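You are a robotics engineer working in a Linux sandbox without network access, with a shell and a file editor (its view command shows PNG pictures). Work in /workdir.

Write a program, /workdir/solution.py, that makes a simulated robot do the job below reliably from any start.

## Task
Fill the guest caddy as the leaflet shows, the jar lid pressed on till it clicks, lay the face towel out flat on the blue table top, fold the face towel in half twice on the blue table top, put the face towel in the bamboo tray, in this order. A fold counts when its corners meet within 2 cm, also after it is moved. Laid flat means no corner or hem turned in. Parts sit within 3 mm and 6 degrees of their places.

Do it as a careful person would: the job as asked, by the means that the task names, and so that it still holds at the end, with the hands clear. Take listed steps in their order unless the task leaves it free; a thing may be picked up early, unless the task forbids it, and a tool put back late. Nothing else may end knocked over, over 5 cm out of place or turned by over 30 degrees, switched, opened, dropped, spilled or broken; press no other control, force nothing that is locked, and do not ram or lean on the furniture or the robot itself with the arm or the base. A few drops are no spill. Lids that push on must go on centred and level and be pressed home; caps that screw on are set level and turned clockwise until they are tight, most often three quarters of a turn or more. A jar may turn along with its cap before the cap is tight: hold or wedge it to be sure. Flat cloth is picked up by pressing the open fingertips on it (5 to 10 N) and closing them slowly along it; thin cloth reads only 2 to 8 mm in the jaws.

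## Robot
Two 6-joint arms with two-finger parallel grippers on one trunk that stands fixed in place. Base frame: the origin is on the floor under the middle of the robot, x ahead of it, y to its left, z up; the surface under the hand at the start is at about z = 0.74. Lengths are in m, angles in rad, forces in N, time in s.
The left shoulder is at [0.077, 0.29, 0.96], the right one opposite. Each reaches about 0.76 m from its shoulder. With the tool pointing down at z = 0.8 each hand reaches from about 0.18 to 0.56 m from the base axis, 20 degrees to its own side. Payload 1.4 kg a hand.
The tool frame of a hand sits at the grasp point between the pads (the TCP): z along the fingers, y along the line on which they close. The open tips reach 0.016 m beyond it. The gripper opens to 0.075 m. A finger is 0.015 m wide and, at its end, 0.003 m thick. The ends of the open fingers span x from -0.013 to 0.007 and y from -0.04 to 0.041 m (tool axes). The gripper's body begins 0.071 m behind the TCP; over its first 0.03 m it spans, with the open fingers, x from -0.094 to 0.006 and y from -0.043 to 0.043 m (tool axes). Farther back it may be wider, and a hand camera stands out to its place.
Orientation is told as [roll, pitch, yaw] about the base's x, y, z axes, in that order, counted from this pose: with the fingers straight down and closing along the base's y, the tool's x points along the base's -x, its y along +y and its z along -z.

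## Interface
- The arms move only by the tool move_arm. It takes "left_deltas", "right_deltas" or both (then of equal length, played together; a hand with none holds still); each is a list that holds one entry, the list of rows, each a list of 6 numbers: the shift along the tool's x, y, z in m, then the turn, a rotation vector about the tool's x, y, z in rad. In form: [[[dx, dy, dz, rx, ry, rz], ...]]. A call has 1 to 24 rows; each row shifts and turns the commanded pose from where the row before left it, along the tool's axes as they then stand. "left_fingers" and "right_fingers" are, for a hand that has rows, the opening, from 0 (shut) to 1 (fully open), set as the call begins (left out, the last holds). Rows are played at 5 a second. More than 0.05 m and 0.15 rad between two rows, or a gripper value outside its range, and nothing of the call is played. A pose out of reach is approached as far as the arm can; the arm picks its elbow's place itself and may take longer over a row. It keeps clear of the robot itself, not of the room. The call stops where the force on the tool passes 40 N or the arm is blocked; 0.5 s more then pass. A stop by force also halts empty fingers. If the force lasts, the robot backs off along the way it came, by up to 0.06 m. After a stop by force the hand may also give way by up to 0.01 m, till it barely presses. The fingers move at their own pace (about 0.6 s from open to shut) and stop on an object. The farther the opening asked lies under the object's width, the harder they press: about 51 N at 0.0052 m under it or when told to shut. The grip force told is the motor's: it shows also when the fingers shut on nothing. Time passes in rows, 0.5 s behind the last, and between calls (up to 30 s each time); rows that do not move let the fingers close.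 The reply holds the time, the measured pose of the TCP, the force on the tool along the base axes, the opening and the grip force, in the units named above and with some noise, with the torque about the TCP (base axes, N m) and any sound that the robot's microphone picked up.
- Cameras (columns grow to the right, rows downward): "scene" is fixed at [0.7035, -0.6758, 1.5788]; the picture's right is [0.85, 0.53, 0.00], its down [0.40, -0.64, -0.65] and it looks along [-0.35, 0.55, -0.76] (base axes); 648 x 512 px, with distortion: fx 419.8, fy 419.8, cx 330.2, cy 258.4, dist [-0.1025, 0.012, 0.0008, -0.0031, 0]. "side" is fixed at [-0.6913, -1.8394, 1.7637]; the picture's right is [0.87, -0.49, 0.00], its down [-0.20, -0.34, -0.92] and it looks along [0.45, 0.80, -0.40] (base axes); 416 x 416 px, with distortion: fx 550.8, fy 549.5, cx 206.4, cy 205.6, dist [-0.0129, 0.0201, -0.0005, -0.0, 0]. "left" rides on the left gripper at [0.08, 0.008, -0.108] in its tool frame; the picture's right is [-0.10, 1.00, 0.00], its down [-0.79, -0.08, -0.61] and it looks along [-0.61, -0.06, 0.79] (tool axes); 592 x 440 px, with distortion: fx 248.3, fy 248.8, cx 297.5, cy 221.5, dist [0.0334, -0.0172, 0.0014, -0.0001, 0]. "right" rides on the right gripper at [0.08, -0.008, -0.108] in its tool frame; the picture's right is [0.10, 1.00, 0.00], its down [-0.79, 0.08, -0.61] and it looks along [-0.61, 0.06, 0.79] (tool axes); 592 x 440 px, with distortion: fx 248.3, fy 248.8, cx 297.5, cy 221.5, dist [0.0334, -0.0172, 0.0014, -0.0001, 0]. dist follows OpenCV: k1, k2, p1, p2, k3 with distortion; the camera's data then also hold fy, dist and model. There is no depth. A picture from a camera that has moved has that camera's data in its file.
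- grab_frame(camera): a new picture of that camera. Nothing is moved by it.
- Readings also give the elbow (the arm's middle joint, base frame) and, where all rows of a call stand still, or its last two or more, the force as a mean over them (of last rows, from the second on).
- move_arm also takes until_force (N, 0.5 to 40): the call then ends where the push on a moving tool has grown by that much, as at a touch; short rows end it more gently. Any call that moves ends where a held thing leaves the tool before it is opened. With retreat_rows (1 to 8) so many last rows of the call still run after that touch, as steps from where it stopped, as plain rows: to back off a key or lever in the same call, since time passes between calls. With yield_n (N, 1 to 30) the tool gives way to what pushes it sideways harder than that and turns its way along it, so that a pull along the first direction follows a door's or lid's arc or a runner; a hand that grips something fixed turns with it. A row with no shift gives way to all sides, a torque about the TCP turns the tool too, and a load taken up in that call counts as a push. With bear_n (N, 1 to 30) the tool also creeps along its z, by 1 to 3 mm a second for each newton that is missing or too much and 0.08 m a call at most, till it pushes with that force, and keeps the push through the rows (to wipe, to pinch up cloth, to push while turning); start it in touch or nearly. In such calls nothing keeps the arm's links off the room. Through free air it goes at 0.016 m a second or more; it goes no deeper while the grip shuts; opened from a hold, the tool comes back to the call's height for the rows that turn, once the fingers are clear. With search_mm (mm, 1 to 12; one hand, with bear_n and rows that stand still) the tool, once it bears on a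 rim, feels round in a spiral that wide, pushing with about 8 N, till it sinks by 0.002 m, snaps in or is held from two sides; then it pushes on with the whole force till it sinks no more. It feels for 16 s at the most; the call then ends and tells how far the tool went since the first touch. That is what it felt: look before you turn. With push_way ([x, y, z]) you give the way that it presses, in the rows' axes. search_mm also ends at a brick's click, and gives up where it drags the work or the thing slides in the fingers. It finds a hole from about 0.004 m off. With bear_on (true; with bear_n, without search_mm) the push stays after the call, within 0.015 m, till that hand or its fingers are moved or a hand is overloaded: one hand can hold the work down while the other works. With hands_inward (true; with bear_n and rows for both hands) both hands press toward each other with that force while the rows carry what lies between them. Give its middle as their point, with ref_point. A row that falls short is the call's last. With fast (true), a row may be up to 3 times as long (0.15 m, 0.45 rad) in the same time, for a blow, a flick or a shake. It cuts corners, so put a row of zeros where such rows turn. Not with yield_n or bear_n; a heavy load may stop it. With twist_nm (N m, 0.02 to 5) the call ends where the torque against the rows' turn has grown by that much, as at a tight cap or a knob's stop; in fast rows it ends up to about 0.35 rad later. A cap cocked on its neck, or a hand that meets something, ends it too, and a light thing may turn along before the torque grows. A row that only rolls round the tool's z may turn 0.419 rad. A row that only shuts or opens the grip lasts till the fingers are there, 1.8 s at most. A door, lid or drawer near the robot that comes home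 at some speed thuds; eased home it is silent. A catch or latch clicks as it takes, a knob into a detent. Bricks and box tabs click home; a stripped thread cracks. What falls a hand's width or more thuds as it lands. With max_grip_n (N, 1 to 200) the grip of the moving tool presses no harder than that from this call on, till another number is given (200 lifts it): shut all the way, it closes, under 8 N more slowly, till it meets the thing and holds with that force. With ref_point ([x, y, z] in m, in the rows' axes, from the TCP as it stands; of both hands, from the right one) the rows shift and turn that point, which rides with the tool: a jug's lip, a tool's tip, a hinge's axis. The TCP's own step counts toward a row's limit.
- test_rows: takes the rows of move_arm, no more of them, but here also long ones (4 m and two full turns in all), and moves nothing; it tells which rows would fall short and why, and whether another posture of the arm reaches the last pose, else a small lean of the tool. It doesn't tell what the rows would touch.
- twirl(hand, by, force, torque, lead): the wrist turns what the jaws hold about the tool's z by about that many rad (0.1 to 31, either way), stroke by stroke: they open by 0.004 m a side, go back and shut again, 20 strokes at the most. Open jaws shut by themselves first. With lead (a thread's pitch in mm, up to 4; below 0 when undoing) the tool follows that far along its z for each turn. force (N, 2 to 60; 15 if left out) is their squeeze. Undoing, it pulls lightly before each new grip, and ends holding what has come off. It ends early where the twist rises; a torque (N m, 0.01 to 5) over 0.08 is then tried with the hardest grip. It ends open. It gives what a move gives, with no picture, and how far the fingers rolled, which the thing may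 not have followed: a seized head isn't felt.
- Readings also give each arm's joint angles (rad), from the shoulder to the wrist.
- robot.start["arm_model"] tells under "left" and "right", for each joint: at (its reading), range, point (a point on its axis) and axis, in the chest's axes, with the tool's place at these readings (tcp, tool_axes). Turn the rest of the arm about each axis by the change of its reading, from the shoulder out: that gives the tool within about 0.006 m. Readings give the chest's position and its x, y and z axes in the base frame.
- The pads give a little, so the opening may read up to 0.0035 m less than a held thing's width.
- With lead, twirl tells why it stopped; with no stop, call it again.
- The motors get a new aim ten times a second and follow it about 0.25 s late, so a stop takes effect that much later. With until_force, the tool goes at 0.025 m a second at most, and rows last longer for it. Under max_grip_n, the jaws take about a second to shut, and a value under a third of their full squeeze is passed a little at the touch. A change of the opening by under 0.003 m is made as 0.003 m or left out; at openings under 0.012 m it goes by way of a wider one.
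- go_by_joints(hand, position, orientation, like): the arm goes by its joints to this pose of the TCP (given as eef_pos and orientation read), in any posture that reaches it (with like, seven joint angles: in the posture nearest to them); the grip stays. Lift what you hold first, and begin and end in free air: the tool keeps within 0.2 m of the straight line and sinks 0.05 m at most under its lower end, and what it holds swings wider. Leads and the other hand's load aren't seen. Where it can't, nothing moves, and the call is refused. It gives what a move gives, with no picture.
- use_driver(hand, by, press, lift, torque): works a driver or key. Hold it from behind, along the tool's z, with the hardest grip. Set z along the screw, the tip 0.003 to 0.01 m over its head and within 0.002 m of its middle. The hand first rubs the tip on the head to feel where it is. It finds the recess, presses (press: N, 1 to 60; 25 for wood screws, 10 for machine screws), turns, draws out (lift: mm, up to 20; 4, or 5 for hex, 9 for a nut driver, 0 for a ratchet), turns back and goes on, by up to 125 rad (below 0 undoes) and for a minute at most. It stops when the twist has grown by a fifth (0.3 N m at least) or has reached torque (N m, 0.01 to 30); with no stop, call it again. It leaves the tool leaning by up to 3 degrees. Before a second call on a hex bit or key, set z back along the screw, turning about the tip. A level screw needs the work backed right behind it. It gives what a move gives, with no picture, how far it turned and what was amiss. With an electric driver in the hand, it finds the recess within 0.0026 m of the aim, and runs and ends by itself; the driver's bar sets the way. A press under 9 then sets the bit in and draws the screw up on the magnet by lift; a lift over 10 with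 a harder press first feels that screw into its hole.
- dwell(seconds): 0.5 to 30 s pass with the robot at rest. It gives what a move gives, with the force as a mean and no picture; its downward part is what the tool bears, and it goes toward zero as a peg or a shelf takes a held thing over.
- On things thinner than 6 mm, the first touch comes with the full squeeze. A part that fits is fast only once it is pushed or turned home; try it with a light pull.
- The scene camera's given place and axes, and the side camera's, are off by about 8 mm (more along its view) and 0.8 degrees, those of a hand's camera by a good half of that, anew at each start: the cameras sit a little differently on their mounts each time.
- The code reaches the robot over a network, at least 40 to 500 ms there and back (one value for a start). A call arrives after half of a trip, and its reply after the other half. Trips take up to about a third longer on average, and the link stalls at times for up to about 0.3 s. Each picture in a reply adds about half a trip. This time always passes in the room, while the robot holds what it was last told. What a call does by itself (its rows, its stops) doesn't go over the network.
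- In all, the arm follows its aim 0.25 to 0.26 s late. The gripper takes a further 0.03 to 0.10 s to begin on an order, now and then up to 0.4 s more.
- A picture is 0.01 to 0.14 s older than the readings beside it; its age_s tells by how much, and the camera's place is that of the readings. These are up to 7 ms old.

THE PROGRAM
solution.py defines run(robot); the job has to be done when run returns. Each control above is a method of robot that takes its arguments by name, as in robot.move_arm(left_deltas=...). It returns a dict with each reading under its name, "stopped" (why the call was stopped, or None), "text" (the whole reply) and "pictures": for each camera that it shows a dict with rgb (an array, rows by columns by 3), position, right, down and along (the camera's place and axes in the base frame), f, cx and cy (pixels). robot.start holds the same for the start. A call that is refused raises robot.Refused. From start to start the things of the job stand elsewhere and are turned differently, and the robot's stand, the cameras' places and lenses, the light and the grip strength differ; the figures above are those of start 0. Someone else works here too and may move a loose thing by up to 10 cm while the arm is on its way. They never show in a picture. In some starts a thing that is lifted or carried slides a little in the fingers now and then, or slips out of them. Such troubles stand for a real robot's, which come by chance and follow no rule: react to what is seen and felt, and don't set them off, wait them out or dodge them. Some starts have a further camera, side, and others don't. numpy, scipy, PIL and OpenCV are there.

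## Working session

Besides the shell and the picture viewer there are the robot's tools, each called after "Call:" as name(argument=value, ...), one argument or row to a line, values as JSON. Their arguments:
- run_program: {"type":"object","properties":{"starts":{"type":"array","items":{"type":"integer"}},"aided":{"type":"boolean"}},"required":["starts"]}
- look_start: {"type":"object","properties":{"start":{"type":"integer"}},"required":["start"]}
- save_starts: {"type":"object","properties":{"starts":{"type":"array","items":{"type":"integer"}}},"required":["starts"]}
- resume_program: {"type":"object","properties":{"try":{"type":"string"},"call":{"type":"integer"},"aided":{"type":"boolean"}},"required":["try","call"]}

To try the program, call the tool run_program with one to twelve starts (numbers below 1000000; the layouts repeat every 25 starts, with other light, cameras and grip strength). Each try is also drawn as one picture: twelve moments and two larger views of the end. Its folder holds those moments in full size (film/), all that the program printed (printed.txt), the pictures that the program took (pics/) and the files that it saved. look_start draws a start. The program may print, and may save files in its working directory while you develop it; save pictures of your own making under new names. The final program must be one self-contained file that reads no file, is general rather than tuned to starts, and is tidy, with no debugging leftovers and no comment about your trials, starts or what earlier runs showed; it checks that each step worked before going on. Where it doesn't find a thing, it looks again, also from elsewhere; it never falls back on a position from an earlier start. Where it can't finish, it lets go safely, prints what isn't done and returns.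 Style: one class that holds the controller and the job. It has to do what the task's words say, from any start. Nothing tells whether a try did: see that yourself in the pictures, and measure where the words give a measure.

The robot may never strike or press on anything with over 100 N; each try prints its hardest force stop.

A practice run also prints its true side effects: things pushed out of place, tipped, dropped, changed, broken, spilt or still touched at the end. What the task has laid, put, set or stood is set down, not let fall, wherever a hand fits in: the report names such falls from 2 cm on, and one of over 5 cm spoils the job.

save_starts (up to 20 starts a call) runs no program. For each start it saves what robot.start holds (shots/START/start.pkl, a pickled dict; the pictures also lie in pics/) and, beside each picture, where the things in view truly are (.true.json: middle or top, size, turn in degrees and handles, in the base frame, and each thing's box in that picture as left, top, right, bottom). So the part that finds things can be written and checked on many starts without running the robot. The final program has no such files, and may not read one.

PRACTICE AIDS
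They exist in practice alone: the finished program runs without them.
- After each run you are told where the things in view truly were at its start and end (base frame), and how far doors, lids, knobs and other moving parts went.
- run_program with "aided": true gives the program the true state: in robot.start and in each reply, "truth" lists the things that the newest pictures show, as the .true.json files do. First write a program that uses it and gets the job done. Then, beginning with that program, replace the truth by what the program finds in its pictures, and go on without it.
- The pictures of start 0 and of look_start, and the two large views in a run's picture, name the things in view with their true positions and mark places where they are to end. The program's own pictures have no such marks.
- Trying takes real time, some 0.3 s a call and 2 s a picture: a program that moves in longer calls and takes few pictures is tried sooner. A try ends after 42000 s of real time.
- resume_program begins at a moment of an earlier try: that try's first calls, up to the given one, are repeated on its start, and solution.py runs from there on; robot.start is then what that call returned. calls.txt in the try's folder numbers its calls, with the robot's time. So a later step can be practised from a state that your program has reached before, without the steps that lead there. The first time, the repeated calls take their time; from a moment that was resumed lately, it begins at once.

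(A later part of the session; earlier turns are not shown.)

```bash
cd /workdir; cat > dev/errm.py <<'E'
import sys; sys.path.insert(0,'/workdir/dev')
from ld import *; from base import *
np.set_printoptions(precision=2,suppress=True,linewidth=200)
out=pickle.load(open('dev/fits.pkl','rb'))
for s,(st,L) in out.items():
    K=Kin(st['arm_model']['left'],np.array(st['chest position']))
    A=[];Y=[];S=[]
    for e,f in L:
        if f['rms']>0.19 or f['n']<150: continue
        rd=e['read']; q=np.array(rd['left_joint angles'])[IDX]; p,R,P,Ax=K.fk(q,True)
        E=f['R'].T@f['Rn']; pr=np.array(rd['left_eef_pos']); tcp=E@(pr-e['pic']['position'])+f['C']
        Y.append(np.r_[tcp-pr,0.15*unrv(E)]*1000)
        Jq=np.r_[np.cross(Ax,p-P).T,0.15*Ax.T]
        Jt=np.block([[R,np.zeros((3,3))],[np.zeros((3,3)),0.15*R]])
        Jw=np.block([[np.eye(3)],[np.zeros((3,3))]])
        qc,_=K.ik(*e['cmd']['left'],q); lag=qc-q
        com=[(P[1]+P[2])/2,(P[2]+P[3])/2,P[5]+R@[0,0,0.02]]; m=[1.5,1.0,1.3]
        tau=np.array([sum(mm*np.cross(c-P[j],[0,0,-9.8])@Ax[j] for k,(c,mm) in enumerate(zip(com,m)) if k>=min(j-1,2)) if j else 0 for j in range(6)])
        A.append(dict(q=Jq,t=Jt,w=Jw,lag=Jq*np.tanh(lag/0.004),g=Jq*tau,lagv=lag,fk=np.r_[p-pr,unrv(R@rpy(rd['left_orientation']).T)],tau=tau))
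    Y=np.array(Y)
    print('start',s,len(Y),'fk vs reading mm',np.abs([a['fk'] for a in A]).max(0)*1000)
    for keys in (['t'],['q'],['t','w'],['q','t'],['q','t','lag'],['q','t','g'],['q','t','lag','g']):
        M=np.vstack([np.hstack([a[k] for k in keys]) for a in A]); x=np.linalg.solve(M.T@M+1e-3*np.eye(M.shape[1]),M.T@Y.ravel()); r=(Y.ravel()-M@x).reshape(-1,6)
        print('  ',keys,'res',r.std(0),'x',x.round(1) if len(keys)!=3 else '')
print(np.array([a['lagv'] for a in A])*1000); print(np.array([a['tau'] for a in A])[:4])
E
python3 dev/errm.py
```

```text
start 0 7 fk vs reading mm [0.32 0.23 0.38 1.26 2.13 2.08]
   ['t'] res [0.42 0.67 1.86 2.66 1.93 0.35] x [  3.8  -1.8  -9.8   9.6 -41.6 -48. ]
   ['q'] res [1.14 2.24 4.58 0.28 0.57 0.35] x [ -1.1 -55.8  44.7 -25.3  -6.2  45.3]
   ['t', 'w'] res [0.34 0.88 1.52 2.66 1.93 0.35] x [  2.4  -1.4  -7.8   9.6 -41.6 -48.   -2.   -0.5   1.7]
   ['q', 't'] res [0.88 1.06 2.37 1.56 1.26 0.34] x [ -1.  -11.   14.6 -23.5  -7.8  23.3   5.6   0.2  -9.7   1.1 -25.3 -23.3]
   ['q', 't', 'lag'] res [0.69 0.96 1.74 0.99 1.83 0.43] x 
   ['q', 't', 'g'] res [0.96 0.89 0.89 0.65 1.4  0.32] x 
   ['q', 't', 'lag', 'g'] res [1.03 0.86 0.78 0.57 1.43 0.38] x [ -2.1 -76.7  43.  -22.5  -9.9  22.4   5.5  -0.1  -0.7  -2.8 -10.8 -22.4   1.2   1.8  -1.1   1.   -0.1  -1.3   0.    4.2  -5.   31.1  19.9   0. ]
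start 8 16 fk vs reading mm [0.56 0.72 0.72 2.1  2.79 2.28]
   ['t'] res [0.49 1.05 0.47 1.04 0.98 0.37] x [ -6.4   1.4   7.4 -19.5   1.2  39.7]
   ['q'] res [1.48 3.15 1.42 0.82 0.51 0.35] x [  5.2  35.6 -31.   -0.3  21.  -34.3]
   ['t', 'w'] res [0.51 0.99 0.46 1.04 0.98 0.37] x [ -5.9   1.7   9.4 -19.5   1.2  39.7   0.1  -0.3   2. ]
   ['q', 't'] res [0.44 0.98 0.45 0.77 0.49 0.35] x [  7.1   1.7  -3.8   8.6  17.5 -16.3  -7.3   0.4   7.9  -4.   -1.3  16.3]
   ['q', 't', 'lag'] res [0.32 0.79 0.32 0.67 0.37 0.2 ] x 
   ['q', 't', 'g'] res [0.42 0.84 0.4  0.59 0.4  0.36] x 
   ['q', 't', 'lag', 'g'] res [0.34 0.68 0.3  0.51 0.32 0.19] x [  6.5   9.5   6.3   9.6  15.5 -16.3  -7.3   0.6   7.7  -4.5  -4.1  16.3  -2.9  -1.1  -0.5  -0.7  -1.7  -0.5   0.   -0.5  -3.3  10.6 -20.1  -0. ]
start 17 13 fk vs reading mm [0.57 0.47 0.43 2.35 1.91 2.17]
   ['t'] res [0.74 1.03 0.7  0.79 0.56 0.34] x [  0.6  -2.5   1.7   5.3  15.2 -45.6]
   ['q'] res [0.86 1.09 1.02 0.22 0.84 0.36] x [-2.9 11.6 -8.5  9.7 -8.3 43.8]
   ['t', 'w'] res [0.58 0.94 0.72 0.79 0.56 0.34] x [  0.5  -3.7   3.6   5.3  15.2 -45.6  -0.5   1.3   1.8]
   ['q', 't'] res [0.48 0.91 0.52 0.43 0.67 0.33] x [ -4.2  -2.7  -4.6  14.4  -4.5  21.   -0.6  -2.4   3.9   3.2   8.1 -20.9]
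   ['q', 't', 'lag'] res [0.4  0.71 0.54 0.37 0.58 0.13] x 
   ['q', 't', 'g'] res [0.54 0.79 0.45 0.35 0.57 0.34] x 
   ['q', 't', 'lag', 'g'] res [0.43 0.63 0.38 0.3  0.51 0.14] x [ -3.7   1.8 -12.5  14.1  -3.6  21.4  -1.   -2.4   3.7   4.5   6.  -21.3  -3.   -0.9  -1.6  -1.8  -0.7  -1.3   0.   -0.4   1.5   7.8  -4.7   0. ]
start 13 15 fk vs reading mm [0.53 0.65 0.42 1.58 2.77 2.45]
   ['t'] res [0.57 1.39 1.59 1.88 3.24 0.6 ] x [ -0.4  -0.3   1.3 -57.7 -24.5 -10.9]
   ['q'] res [0.9  1.35 1.19 0.6  0.36 0.5 ] x [ 25.   -7.7  17.7 -22.   71.   34.2]
   ['t', 'w'] res [0.63 1.38 1.49 1.88 3.24 0.6 ] x [ -0.4   0.8   2.6 -57.7 -24.5 -10.9  -0.3  -1.2   1.2]
   ['q', 't'] res [0.36 1.34 0.69 0.64 0.56 0.52] x [ 24.2   5.1  -5.8  -0.6  65.   17.1   0.9   0.    0.5  -4.4 -15.1 -17.1]
   ['q', 't', 'lag'] res [0.43 1.2  0.63 0.63 0.48 0.38] x 
   ['q', 't', 'g'] res [0.38 1.3  0.44 0.52 0.65 0.51] x 
   ['q', 't', 'lag', 'g'] res [0.37 1.16 0.37 0.51 0.62 0.39] x [ 24.  -16.5   0.1  -2.5  64.8  17.    0.2   0.1   2.3  -5.4 -13.5 -17.   -2.3  -0.9  -1.   -1.7  -0.5  -1.6   0.    1.5   0.    4.7  16.   -0. ]
[[  0.35  18.03 -18.38  13.85   6.53   6.37]
 [ -6.4    1.93  29.15 -25.21   3.89  -5.6 ]
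 [  1.57  11.77 -12.69  12.42   7.13   6.2 ]
 [ -6.77  13.13  -5.81   8.92  -9.62   3.19]
 [  5.62 -18.9    6.92  -9.25  -9.06  -5.67]
 [ -3.49  -8.54  -7.98   6.41  -8.2  -10.53]
 [  3.48  17.55  -7.73   7.     7.1   -7.16]
 [ -1.47 -12.92  -2.09  -5.26   8.85   6.41]
 [  2.46  15.89 -17.16  13.09   8.3    4.28]
 [ -3.36 -14.78   9.6  -19.09 -11.89  -9.71]
 [ -2.79   1.14   5.88  -9.76 -12.74  -8.01]
 [  1.56 -10.28 -17.4   15.34   4.87   4.39]
 [ -6.23  -5.28   9.42 -12.21  -2.3    2.61]
 [ -6.45  15.98  -4.73  -0.63 -10.17 -12.58]
 [ -1.2  -14.08  19.05 -17.7   -8.89  -6.98]]
[[ 0.    8.52  4.78  0.35 -0.01 -0.  ]
 [ 0.    9.65  4.81  0.41 -0.02 -0.  ]
 [ 0.    9.74  4.74  0.34 -0.1  -0.  ]
 [ 0.   10.67  4.55  0.1  -0.07 -0.  ]]
```

```bash
cd /workdir
cat > dev/e3.py <<'E'
def run(robot):
    st=robot.start; out=open('log.txt','w')
    def P(*a): print(*a,file=out,flush=True)
    np.set_printoptions(precision=1,suppress=True,linewidth=200)
    cmd={h:(np.array(st[h+'_eef_pos']),rpy(st[h+'_orientation'])) for h in('left','right')}
    K={h:Kin(st['arm_model'][h],np.array(st['chest position'])) for h in cmd}
    log=[]; last={}
    T={t['name']:t for t in st['truth']}
    def go(h,p,R,step=0.04,hold=0,**kw):
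        p0,R0=cmd[h]; p=np.array(p,float)
        w=unrv(R0.T@R); n=int(max(1,np.ceil(np.linalg.norm(p-p0)/step),np.ceil(np.linalg.norm(w)/0.13)))
        rows=[]
        for i in range(n):
            Ri=R0@rv(w*i/n); rows.append(list(Ri.T@(p-p0)/n)+list(w/n))
        rows+=[[0]*6]*hold
        r=robot.move_arm(**{h+'_deltas':[[[float(x) for x in row] for row in rows]]},**kw)
        cmd[h]=(p,R); last['r']=r
        if r['stopped']: P('STOP',r['text'])
        return r
    def grab(c):
        r=robot.grab_frame(camera=c); log.append(dict(cam=c,pic=r['pictures'][c],read={k:v for k,v in last['r'].items() if k not in('pictures','truth')},truth=r['truth'],cmd=dict(cmd)))
    def qr(h,r): return K[h].ik(np.array(r[h+'_eef_pos']),rpy(r[h+'_orientation']),np.array(r[h+'_joint angles'])[IDX])[0]
    go('right',[0.3,-0.3,1.0],tool(0,0.2))
    go('left',[0.36,0.18,0.96],tool(0,0))
    go('right',[0.36,-0.08,1.04],tool(1.4,1.0)); grab('right'); grab('scene')
    go('left',[0.36,0.18,0.96],tool(-1.57,0)); grab('right')
    go('left',[0.36,0.18,0.96],tool(-1.57,0),left_fingers=0,hold=3); grab('right'); grab('left')
    go('left',[0.36,0.18,0.96],tool(0,0),left_fingers=0.5); grab('left')
    go('left',[0.36,0.18,0.96],tool(0,0),left_fingers=1,hold=3); grab('left')
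    go('right',[0.3,-0.3,1.0],tool(0,0.2))
    tr=np.array(T['blue table top']['top'])+[-0.175,-0.35,0]
    go('right',[tr[0]+0.03,tr[1],0.97],tool(0,0)); grab('right')
    go('right',[tr[0]-0.05,tr[1],0.94],tool(0,0.1)); grab('right')
    # step response
    h='left'; r=go(h,[0.45,0.25,0.87],tool(0,0.2)); q0=K[h].ik(*cmd[h])[0]
    for j in range(6):
        for d in [0.02,0.022,0.026,0.03,0.02,0.01,0,-0.01,-0.012,-0.016,-0.02,-0.02,0]:
            q=q0.copy(); q[j]+=d; r=go(h,*K[h].fk(q)); P(j,d*1000,(qr(h,r)-q0)*1000,r['left_wrist_force'],r['time_s'])
    # touch
    h='right'; x,y=tr[0]-0.03,tr[1]+0.2
    go(h,[x,y,0.80],tool(0,0),right_fingers=0.4)
    r=go(h,[x,y,0.73],tool(0,0),step=0.005,until_force=5); P(r['text'])
    r=robot.move_arm(right_deltas=[[[0]*6]*3]); P(r['text'])
    r=robot.move_arm(right_deltas=[[[0]*6]*8],bear_n=8); P(r['text'])
    r=robot.move_arm(right_deltas=[[[0]*6]*3]); P(r['text'])
    r=robot.move_arm(right_deltas=[[[0,0,-0.03,0,0,0]]*2]); P(r['text'])
    pickle.dump(dict(log=log,start={k:v for k,v in st.items() if k!='pictures'}),open('log.pkl','wb'))
E
cat dev/base.py dev/e3.py > solution.py
```

```text
(no output)
```

Call:
run_program(
  starts=[9,12],
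  aided=true,
)

```text
start 9: the program ran to its end; ended at 133 s after 104 calls; force stops 0; side effects: none; picture: runs/005_start9/film.png
truly, at the start (base frame, m): tooth mug middle [0.336, 0.505, 0.782], turned 138.0 degrees; balm jar middle [0.281, 0.387, 0.767], turned -77.0 degrees; soap dish middle [0.347, 0.092, 0.753], turned -51.0 degrees; lotion bottle middle [0.371, 0.318, 0.784], turned 155.0 degrees; guest soap middle [0.344, 0.243, 0.751], turned 46.0 degrees; jar lid middle [0.382, 0.41, 0.747], turned -50.0 degrees; face towel middle [0.541, -0.078, 0.763], its own corners [[0.6, 0.02, 0.743], [0.583, -0.122, 0.743], [0.581, -0.174, 0.744], [0.414, -0.011, 0.749]], 33% lying open; blue table top top [0.58, -0.02, 0.74], turned -90.0 degrees; bamboo tray top [0.405, -0.37, 0.745], turned -90.0 degrees; guest caddy middle [0.48, 0.29, 0.751], turned -90.0 degrees; bamboo tray middle [0.405, -0.37, 0.751], turned -90.0 degrees
truly, at the end (base frame, m): tooth mug middle [0.336, 0.505, 0.782], turned 138.0 degrees; balm jar middle [0.281, 0.387, 0.767], turned -77.0 degrees; soap dish middle [0.347, 0.092, 0.753], turned -51.0 degrees; lotion bottle middle [0.371, 0.318, 0.784], turned 155.0 degrees; guest soap middle [0.344, 0.243, 0.751], turned 46.0 degrees; jar lid middle [0.382, 0.41, 0.747], turned -50.0 degrees; face towel middle [0.541, -0.078, 0.763], its own corners [[0.6, 0.02, 0.743], [0.583, -0.122, 0.743], [0.581, -0.174, 0.744], [0.414, -0.011, 0.749]], 33% lying open; bamboo tray top [0.405, -0.37, 0.745], turned -90.0 degrees; guest caddy middle [0.48, 0.29, 0.751], turned -90.0 degrees; bamboo tray middle [0.405, -0.37, 0.751], turned -90.0 degrees; leaflet middle [0.774, 0.22, 0.873], turned -85.0 degrees

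start 12: the program ran to its end; ended at 94 s after 104 calls; force stops 0; side effects: none; picture: runs/005_start12/film.png
truly, at the start (base frame, m): tooth mug middle [0.352, 0.337, 0.782], turned 45.0 degrees; balm jar middle [0.351, 0.466, 0.767], turned 78.0 degrees; soap dish middle [0.39, 0.111, 0.753], turned -121.0 degrees; lotion bottle middle [0.352, 0.252, 0.784], turned -18.0 degrees; guest soap middle [0.258, 0.302, 0.751], turned -134.0 degrees; jar lid middle [0.4, 0.546, 0.747], turned -27.0 degrees; face towel middle [0.514, -0.058, 0.759], its own corners [[0.514, 0.051, 0.743], [0.569, -0.082, 0.743], [0.575, -0.148, 0.743], [0.378, -0.017, 0.748]], 36% lying open; blue table top top [0.58, 0.03, 0.74], turned -90.0 degrees; bamboo tray top [0.405, -0.32, 0.745], turned -90.0 degrees; bamboo tray middle [0.405, -0.32, 0.751], turned -90.0 degrees; guest caddy middle [0.48, 0.34, 0.751], turned -90.0 degrees
truly, at the end (base frame, m): tooth mug middle [0.352, 0.337, 0.782], turned 45.0 degrees; balm jar middle [0.351, 0.466, 0.767], turned 78.0 degrees; soap dish middle [0.39, 0.111, 0.753], turned -121.0 degrees; lotion bottle middle [0.352, 0.252, 0.784], turned -18.0 degrees; guest soap middle [0.258, 0.302, 0.751], turned -134.0 degrees; jar lid middle [0.4, 0.546, 0.747], turned -27.0 degrees; face towel middle [0.514, -0.058, 0.759], its own corners [[0.514, 0.051, 0.743], [0.569, -0.082, 0.743], [0.575, -0.148, 0.743], [0.378, -0.017, 0.748]], 36% lying open; blue table top top [0.58, 0.03, 0.74], turned -90.0 degrees; bamboo tray top [0.405, -0.32, 0.745], turned -90.0 degrees; guest caddy middle [0.48, 0.34, 0.751], turned -90.0 degrees; bamboo tray middle [0.405, -0.32, 0.751], turned -90.0 degrees; leaflet middle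 [0.773, 0.303, 0.873], turned -72.0 degrees
```

```bash
cd /workdir; paste <(head -78 runs/005_start9/log.txt | sed 's/ \[[-0-9., ]*\] [0-9.]*$//') <(head -78 runs/005_start12/log.txt| sed 's/ \[[-0-9., ]*\] [0-9.]*$//' | cut -d'[' -f2) | sed 's/  */ /g' | awk 'NR<=52 || NR>65'; tail -n +79 runs/005_start9/log.txt | grep -v -E "^(left_|chest|right_elbow|right_joint|right joints)"; python3 - <<'E'
import sys; sys.path.insert(0,'dev')
from ld import *; from montage import montage
L=ld('005_start12')['log']
montage([bgr(L[i]['pic']) for i in (0,2,3,4,5,7)],3,'view/a.png',1.0)
E
```

```text
0 20.0 [ 12.4 -11.7 -6.4 9.3 -6. 8.9]	 17.4 -16.1 8.1 3.1 -6.3 10.1]
0 22.0 [15.6 -9.9 -9.1 12.2 -6.4 8.3]	 17.5 -15.9 9.8 1.2 -6.3 10.1]
0 26.0 [ 20.5 -11.3 -0. 5.3 -7.8 2.3]	21.2 -7.2 6. 3.4 -6.3 5.1]
0 30.0 [23.8 -9.4 -2.1 6.8 -5.9 2.6]	23. -8.4 5.9 2.8 -6.1 4.9]
0 20.0 [20. -9.6 -1.4 7.3 -6. 2.8]	20.4 -9.4 8.2 -2.6 -5.7 4.2]
0 10.0 [16. -9.5 -1.5 6.4 -5.6 3.8]	15.2 -6.1 3.6 4.7 -6.7 3.1]
0 0 [ 6.1 -10.4 -0.1 5.9 -5.8 2.9]	 5.3 -7.9 6.8 -2.9 -7.7 4.1]
0 -10.0 [ -5.2 -10.4 -0.5 6.2 -6.1 1.7]	-6.5 -6.7 5.8 -1.9 -6.2 2.4]
0 -12.0 [ -7.5 -10.2 0. 5.5 -6.1 1.4]	-6.5 -6.7 5.8 -1.9 -6.2 2.4]
0 -16.0 [-11.4 -8.7 -2. 7.9 -6.6 0.6]	-10.6 -7. 7. -3.8 -6.3 1.3]
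0 -20.0 [-16.7 -9.2 -1.5 6. -6.4 0.1]	-14.8 -5.9 5.8 -2.7 -6.1 3.1]
0 -20.0 [-16.8 -7.4 -4. 8.6 -6.7 0.1]	-14.7 -5.6 5.3 -2.5 -6.5 1.2]
0 0 [-6.2 -8.2 -1.4 6.1 -4.4 0.7]	-5.1 -0.8 -1.6 -0.4 -6.3 1.8]
1 20.0 [-6.9 8.9 -1.6 7.1 -6.8 0.5]	-4.3 13.7 -0.3 -1.8 -4.3 1. ]
1 22.0 [-6.6 9.2 -1.3 6.5 -6.7 0.7]	-4.8 13.4 -0.3 -1.8 -6.4 0.4]
1 26.0 [-6.3 8.3 0.5 3.6 -6.8 -1. ]	-4.6 13.4 -0.3 -1.8 -6.3 0.7]
1 30.0 [-4.7 17.7 -0.7 4.5 -5.9 -1.1]	-0.7 13.9 2.3 -3.5 -3.8 4.5]
1 20.0 [-4.4 16.9 -1.1 5.8 -5.6 1. ]	-2.5 13.2 2.4 -3.3 -6.1 2.7]
1 10.0 [-5.2 15.7 -1.7 5.7 -5.4 0.3]	-1.1 13.5 0.8 0.3 -4.5 2.2]
1 0 [-3.9 15.1 -1.8 5.2 -5.4 -0.4]	-1.7 13.5 -0.1 1.2 -4.2 3.6]
1 -10.0 [-3.2 12.9 -1.6 5.5 -3.9 1.2]	-0.7 10.1 0.6 1.2 -1.8 3.5]
1 -12.0 [-4.4 10.5 -0.3 4.4 -5.9 -0.1]	-1.8 10. 1.2 0.4 -4. 2.4]
1 -16.0 [-4.9 0.8 -2.9 4.5 -5.7 -1.8]	-1.6 6.3 0.3 1. -4.5 2.5]
1 -20.0 [-6.9 0. -2.1 4.5 -5.7 -1.8]	-3.7 -4. -1.2 2.4 -6.4 1.2]
1 -20.0 [-4.7 0.7 -3.5 5.2 -5.7 -1.6]	-2.6 -3.9 -0.6 2. -4.2 2.3]
1 0 [-4.7 1.8 -2.4 2.9 -5.7 -1.6]	-3.1 -2.8 3.1 -2.1 -6.5 1.8]
2 20.0 [-3. 1.2 16.8 0.8 -3.3 0.5]	-3.8 -4.4 20.5 -3.7 -6.3 1.5]
2 22.0 [-4.1 1.1 16.2 1.3 -5.5 -0.6]	-2.8 -3.2 20.7 -2.7 -3.4 2.5]
2 26.0 [-2.7 1.2 16.5 1.2 -3.4 -0.2]	-3.4 -2.6 25.6 -3.3 -3.9 3. ]
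2 30.0 [-3.4 1.6 22.1 0.9 -5.3 -0.8]	-2.6 -2.8 25. -2.5 -3.8 3.8]
2 20.0 [-3.6 0.9 22.7 0. -5.2 -1. ]	-0.9 -3.4 25.1 3. -4.5 3.6]
2 10.0 [-3.5 2.5 18.1 0.9 -5.7 -0. ]	-1.3 -3.2 21.8 4. -4.3 3.2]
2 0 [-3.3 0.9 11. 0.7 -4.8 -1. ]	-1.7 -4.2 17.1 3.6 -4.6 2.7]
2 -10.0 [-3. 1.1 -2.5 1.8 -5.1 0. ]	-0.6 -3. 4.1 4.7 -2.1 3.5]
2 -12.0 [-3.5 1. -2.4 1.8 -5.2 -0.4]	-1.4 -3. -4.5 4.2 -2.1 2.5]
2 -16.0 [ -2.4 -0.6 -12.4 0.6 -3.2 1.3]	-1.2 -2.5 -5.7 3.9 -1.9 2.6]
2 -20.0 [ -2.4 -0.7 -11.4 -0.3 -3.2 1.3]	 -1.1 -3.3 -13.2 1. -2.7 1.4]
2 -20.0 [ -3. 0.2 -13.3 1.4 -5.4 0.7]	 -1.1 -3.3 -13.2 1. -2.7 1.4]
2 0 [-4.2 2.3 -9.6 0.5 -6.3 -0.3]	 -1.1 -1.5 -10.3 0.4 -2.3 1.5]
3 20.0 [-2.9 -0.1 -1.5 5.1 -4.8 -1.7]	-2.8 -0.9 -5.3 10.8 -3.7 -0.7]
3 22.0 [-2.8 -0.2 -0.5 4.3 -4.8 -1.7]	-1.3 -2.2 -4.3 12.3 -1.6 0.8]
3 26.0 [-3.5 0.3 -1.8 21.2 -4.7 -1. ]	-1.7 -2.4 -4. 16. -3.1 0.6]
3 30.0 [-2.7 0.2 -2.5 22. -4.5 -0.3]	-3.4 -2.7 -1.9 23.1 -4.7 -1.9]
3 20.0 [-4.7 0.4 -2. 21.1 -5.7 -1.2]	-2.9 -2.8 -2.6 21.9 -4.4 -1.5]
3 10.0 [-3.8 0.9 -1.8 20.6 -4.7 -1.3]	-5.2 -2.5 1.6 11.4 -4.5 -1. ]
3 0 [-2.9 0.1 -1. 8.6 -4.1 -0.7]	-0.9 -2.4 2. 3.1 -2.5 -0.8]
3 -10.0 [-1.9 0.8 -2.4 -0.7 -3.1 -1.9]	-2.9 -1.6 0.9 -2.7 -3.8 -1. ]
3 -12.0 [-1.9 1. -1.9 -1.4 -3.1 -1.9]	-1.7 -1.5 0.3 -2.3 -3.5 0.2]
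3 -16.0 [-1.9 1.3 -2.7 -0.9 -3.1 -1.9]	-3.1 -1.2 -0. -8.2 -2.9 -0.4]
3 -20.0 [ -2.6 1.3 -2.1 -10.7 -4.2 -2.9]	-0.9 -1.2 -0.3 -7.8 -2.6 0.9]
3 -20.0 [ -2.6 1.2 -2.3 -10.4 -4.2 -2.9]	-0.9 -1.2 -0.3 -7.8 -2.6 0.9]
3 0 [-3.6 0.2 0.3 -5.2 -6.2 -3.6]	 0.5 -2.7 1.1 -5.6 -2. 0.3]
5 20.0 [-2.1 0.8 -0.6 -2.7 -4.3 11.6]	-1.3 -2.2 0.5 2. -5. 10.5]
5 22.0 [-2.1 0.7 -0.6 -2.7 -4.3 11.6]	-1.9 -2.2 -0.3 2.9 -4.7 11.9]
5 26.0 [-1.4 0.5 -0.3 -2.7 -3.6 15.3]	-1.5 -2.1 -0.5 3. -4.2 14.2]
5 30.0 [-1.7 0.5 -0.2 -2.7 -3.2 16.9]	-1.6 -2.1 -0.1 2.7 -3.3 23.9]
5 20.0 [-2.5 0.1 -0. -2.8 -5.4 16.1]	-2.2 -2.3 0.2 2.2 -5.5 22.4]
5 10.0 [-1.7 1.2 -0.9 -1.6 -2.4 12. ]	-1.7 -2.1 -0. 2.4 -5.2 19. ]
5 0 [-0.7 0.5 0.2 -2.9 -2.3 12. ]	-0.9 -2.3 -0.2 3. -3.5 7.9]
5 -10.0 [-1.3 0.5 -0.7 -2.1 -3. -1.3]	-1.4 -2.9 1.5 1.8 -5. -4.3]
5 -12.0 [-1.3 0.6 -0.5 -2.5 -3. -1.3]	-1.4 -2.9 1.5 1.8 -5. -4.3]
5 -16.0 [ -1.6 0. 0.5 -3.9 -3.9 -11.5]	-1.4 -2.9 1.5 1.8 -5. -4.3]
5 -20.0 [ -1.6 0. 0.5 -3.9 -3.9 -11.5]	 -0.8 -2.9 2.4 1. -5. -14.5]
5 -20.0 [ -1.6 -0.1 0.2 -3.5 -3.9 -11.5]	 -1.3 -3.1 2.3 1.3 -5.1 -14.9]
5 0 [-1.5 0.8 -1.2 -2.1 -4. -6.4]	-3.7 -2.7 2.1 1.1 -4.6 -7.5]
STOP time_s: 125.8
right_eef_pos: [0.3787, -0.1683, 0.7565]
right_orientation: [0.012, -0.008, -0.002]
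right_wrist_force: [0.0, -0.9, 0.9]
right_moment: [0.01, 0.05, -0.02]
right_opening: 0.0298
right_finger_force: 0.1
stopped in row 13 (right hand): the force on the tool changed by as much as was asked; the commanded pose now lies on the row's line, as far along as the tool got
time_s: 125.8
right_eef_pos: [0.3787, -0.1683, 0.7565]
right_orientation: [0.012, -0.008, -0.002]
right_wrist_force: [0.0, -0.9, 0.9]
right_moment: [0.01, 0.05, -0.02]
right_opening: 0.0298
right_finger_force: 0.1
stopped in row 13 (right hand): the force on the tool changed by as much as was asked; the commanded pose now lies on the row's line, as far along as the tool got
time_s: 127.2
right_eef_pos: [0.3787, -0.1683, 0.7565]
right_orientation: [0.012, -0.008, -0.002]
right_wrist_force: [-0.6, -0.4, 1.0]
right_mean force: [-0.11, -0.46, 0.9]
right_moment: [0.03, 0.01, -0.02]
right_opening: 0.0298
right_finger_force: 0.0
time_s: 129.8
right_eef_pos: [0.379, -0.1679, 0.7549]
right_orientation: [0.012, -0.01, -0.002]
right_wrist_force: [-2.6, -0.9, 7.6]
right_mean force: [-2.13, -0.88, 6.86]
right_moment: [0.02, -0.01, 0.0]
right_opening: 0.0298
right_finger_force: 0.1
time_s: 131.3
right_eef_pos: [0.379, -0.1678, 0.7549]
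right_orientation: [0.014, -0.01, -0.002]
right_wrist_force: [-2.0, -1.2, 8.9]
right_mean force: [-2.41, -1.26, 9.05]
right_moment: [0.06, -0.08, 0.0]
right_opening: 0.0298
right_finger_force: 0.0
time_s: 132.6
right_eef_pos: [0.3733, -0.17, 0.7916]
right_orientation: [0.005, 0.009, 0.0]
right_wrist_force: [1.5, 1.5, -2.2]
right_moment: [0.02, -0.05, 0.02]
right_opening: 0.0298
right_finger_force: 0.1
```

View /workdir/view/a.png

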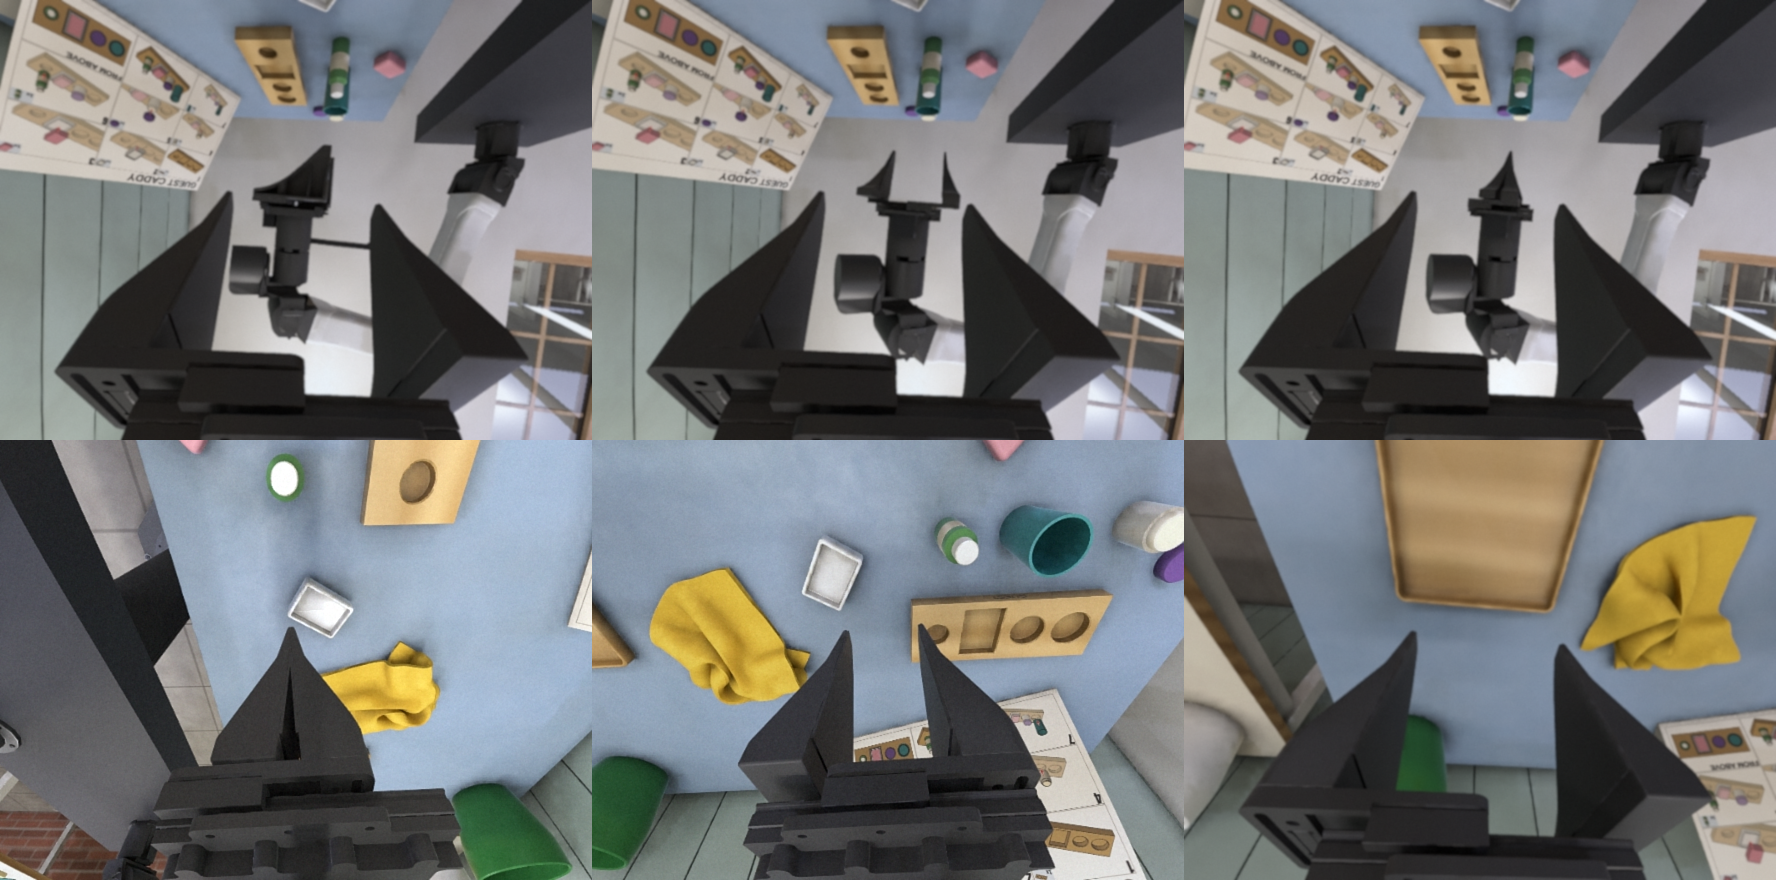

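```bash
cd /workdir; python3 - <<'E'
import sys; sys.path.insert(0,'dev')
from ld import *; from montage import montage; from cam import *; from base import *
ims=[]
for run in ('005_start9',):
  L=ld(run)['log']
  for i,ax in((0,0),(2,1),(3,1)):
    e=L[i]; p=e['pic']; R=rpy(e['read']['left_orientation']); c=np.array(e['read']['left_eef_pos'])
    a=np.arange(-0.14,0.14,0.0005); z=np.arange(-0.3,0.07,0.0005)
    T=np.zeros((len(z),len(a),3)); T[...,ax]=a[None]; T[...,2]=z[:,None]
    m=project(p,T@R.T+c).astype(np.float32); o=cv2.remap(bgr(p),m[...,0],m[...,1],cv2.INTER_CUBIC)
    o=(255*(o/255.)**0.6).astype(np.uint8)
    for k in range(0,560,40): cv2.line(o,(k,0),(k,740),(0,0,255) if k==280 else (0,200,255),1)
    for k in range(0,740,40): cv2.line(o,(0,k),(560,k),(0,0,255) if k==600 else (0,200,255),1)
    ims.append(o)
montage(ims,3,'view/a.png',1.0)
# stand outline in the scene picture
d=load(0); p=d['pictures']['scene']
def ray(p,u):
    Km=np.array([[p['f'],0,p['cx']],[0,p['fy'],p['cy']],[0,0,1]]); x=cv2.undistortPoints(np.array([[u]],float),Km,p['dist'])[0,0]
    return x[0]*p['right']+x[1]*p['down']+p['along']
def hit(p,u,z): r=ray(p,u); return p['position']+r*(z-p['position'][2])/r[2]
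for z in (0.87,0.89,0.91): print(z,hit(p,(90,259),z).round(3),hit(p,(158,302),z).round(3),hit(p,(168,319),z-0.06).round(3))
p=load(5)['pictures']['scene']
for z in (0.87,0.89,0.91): print(z,hit(p,(88,322),z).round(3),hit(p,(95,340),z-0.06).round(3))
p=load(3)['pictures']['scene']
for z in (0.87,0.89,0.91): print(z,hit(p,(200,340),z).round(3),hit(p,(500,358),z).round(3))
E
```

```text
0.87 [-0.087 -0.448  0.87 ] [ 0.14  -0.446  0.87 ] [ 0.145 -0.447  0.81 ]
0.89 [-0.064 -0.455  0.89 ] [ 0.156 -0.453  0.89 ] [ 0.16  -0.453  0.83 ]
0.91 [-0.042 -0.461  0.91 ] [ 0.172 -0.459  0.91 ] [ 0.174 -0.459  0.85 ]
0.87 [ 0.173 -0.449  0.87 ] [ 0.156 -0.443  0.81 ]
0.89 [ 0.192 -0.462  0.89 ] [ 0.174 -0.454  0.83 ]
0.91 [ 0.212 -0.475  0.91 ] [ 0.193 -0.466  0.85 ]
0.87 [0.163 0.235 0.87 ] [ 0.169 -0.267  0.87 ]
0.89 [0.158 0.228 0.89 ] [ 0.165 -0.258  0.89 ]
0.91 [0.153 0.22  0.91 ] [ 0.16  -0.249  0.91 ]
```

View /workdir/view/a.png

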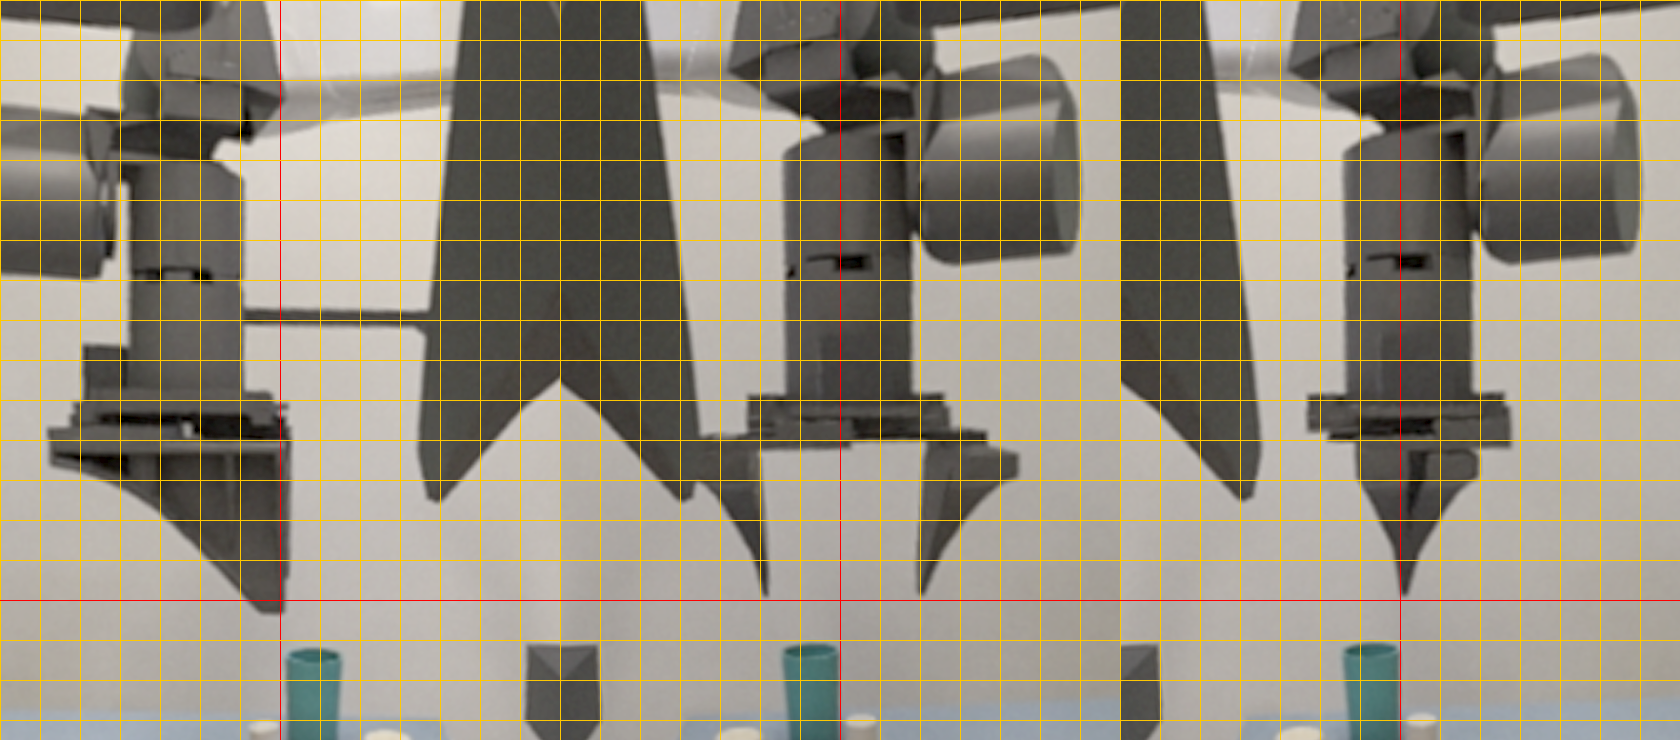

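```bash
cd /workdir
python3 - <<'E'
import sys; sys.path.insert(0,'dev')
from ld import *; from montage import montage; from cam import *; from base import *
ims=[]
for s in (0,3,4,12):
  d=load(s)
  for c in ('left','right'):
    p=d['pictures'][c]; R=rpy(d[c+'_orientation']); t=np.array(d[c+'_eef_pos'])
    o=cv2.resize(bgr(p)[165:265,190:410],None,fx=4,fy=4,interpolation=cv2.INTER_CUBIC); o=(255*(o/255.)**0.6).astype(np.uint8)
    for sg in(-1,1):
        for P in ([0.007,sg*0.0375,0.016],[-0.008,sg*0.0375,0.016],[0,sg*0.0375,0],[0.007,sg*0.0375,-0.02]):
            u=(project(p,R@np.array(P)+t)-[190,165]+0.5)*4; cv2.circle(o,tuple(u.round().astype(int).tolist()),2,(0,0,255),-1)
    ims.append(o)
    if s==0: print(R.T@(p['position']-t),(R.T@np.array([p['right'],p['down'],p['along']]).T).T.round(4))
montage(ims,2,'view/a.png',1.0)
def ray(p,u):
    Km=np.array([[p['f'],0,p['cx']],[0,p['fy'],p['cy']],[0,0,1]]); x=cv2.undistortPoints(np.array([[u]],float),Km,p['dist'])[0,0]
    return x[0]*p['right']+x[1]*p['down']+p['along']
def hit(p,u,z): r=ray(p,u); return p['position']+r*(z-p['position'][2])/r[2]
print('wall s0 (ty=-.07)',hit(load(0)['pictures']['scene'],(5,82),0).round(3),hit(load(0)['pictures']['scene'],(150,112),0).round(3))
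print('wall s4 (ty=.03)',hit(load(4)['pictures']['scene'],(647,340),0).round(3),hit(load(4)['pictures']['scene'],(500,505),0).round(3))
print('wall s7 (ty=-.17)',hit(load(7)['pictures']['left'],(343,100),0).round(3),hit(load(7)['pictures']['left'],(293,40),0.74).round(3))
print('wall side',hit(load(0)['pictures']['side'],(0,312),0).round(3))
E
```

```text
[ 0.08021824  0.00773936 -0.10840067] [[-0.0966  0.9953  0.0017]
 [-0.7872 -0.0754 -0.612 ]
 [-0.609  -0.0604  0.7908]]
[ 0.080443   -0.00882148 -0.10731354] [[ 0.1006  0.9949  0.0014]
 [-0.7871  0.0804 -0.6116]
 [-0.6086  0.0605  0.7912]]
wall s0 (ty=-.07) [-3.566  0.723  0.   ] [-1.909  0.997  0.   ]
wall s4 (ty=.03) [-0.714  0.88   0.   ] [0.157 0.827 0.   ]
wall s7 (ty=-.17) [0.447 0.625 0.   ] [0.215 0.439 0.74 ]
wall side [-0.42   0.975  0.   ]
```

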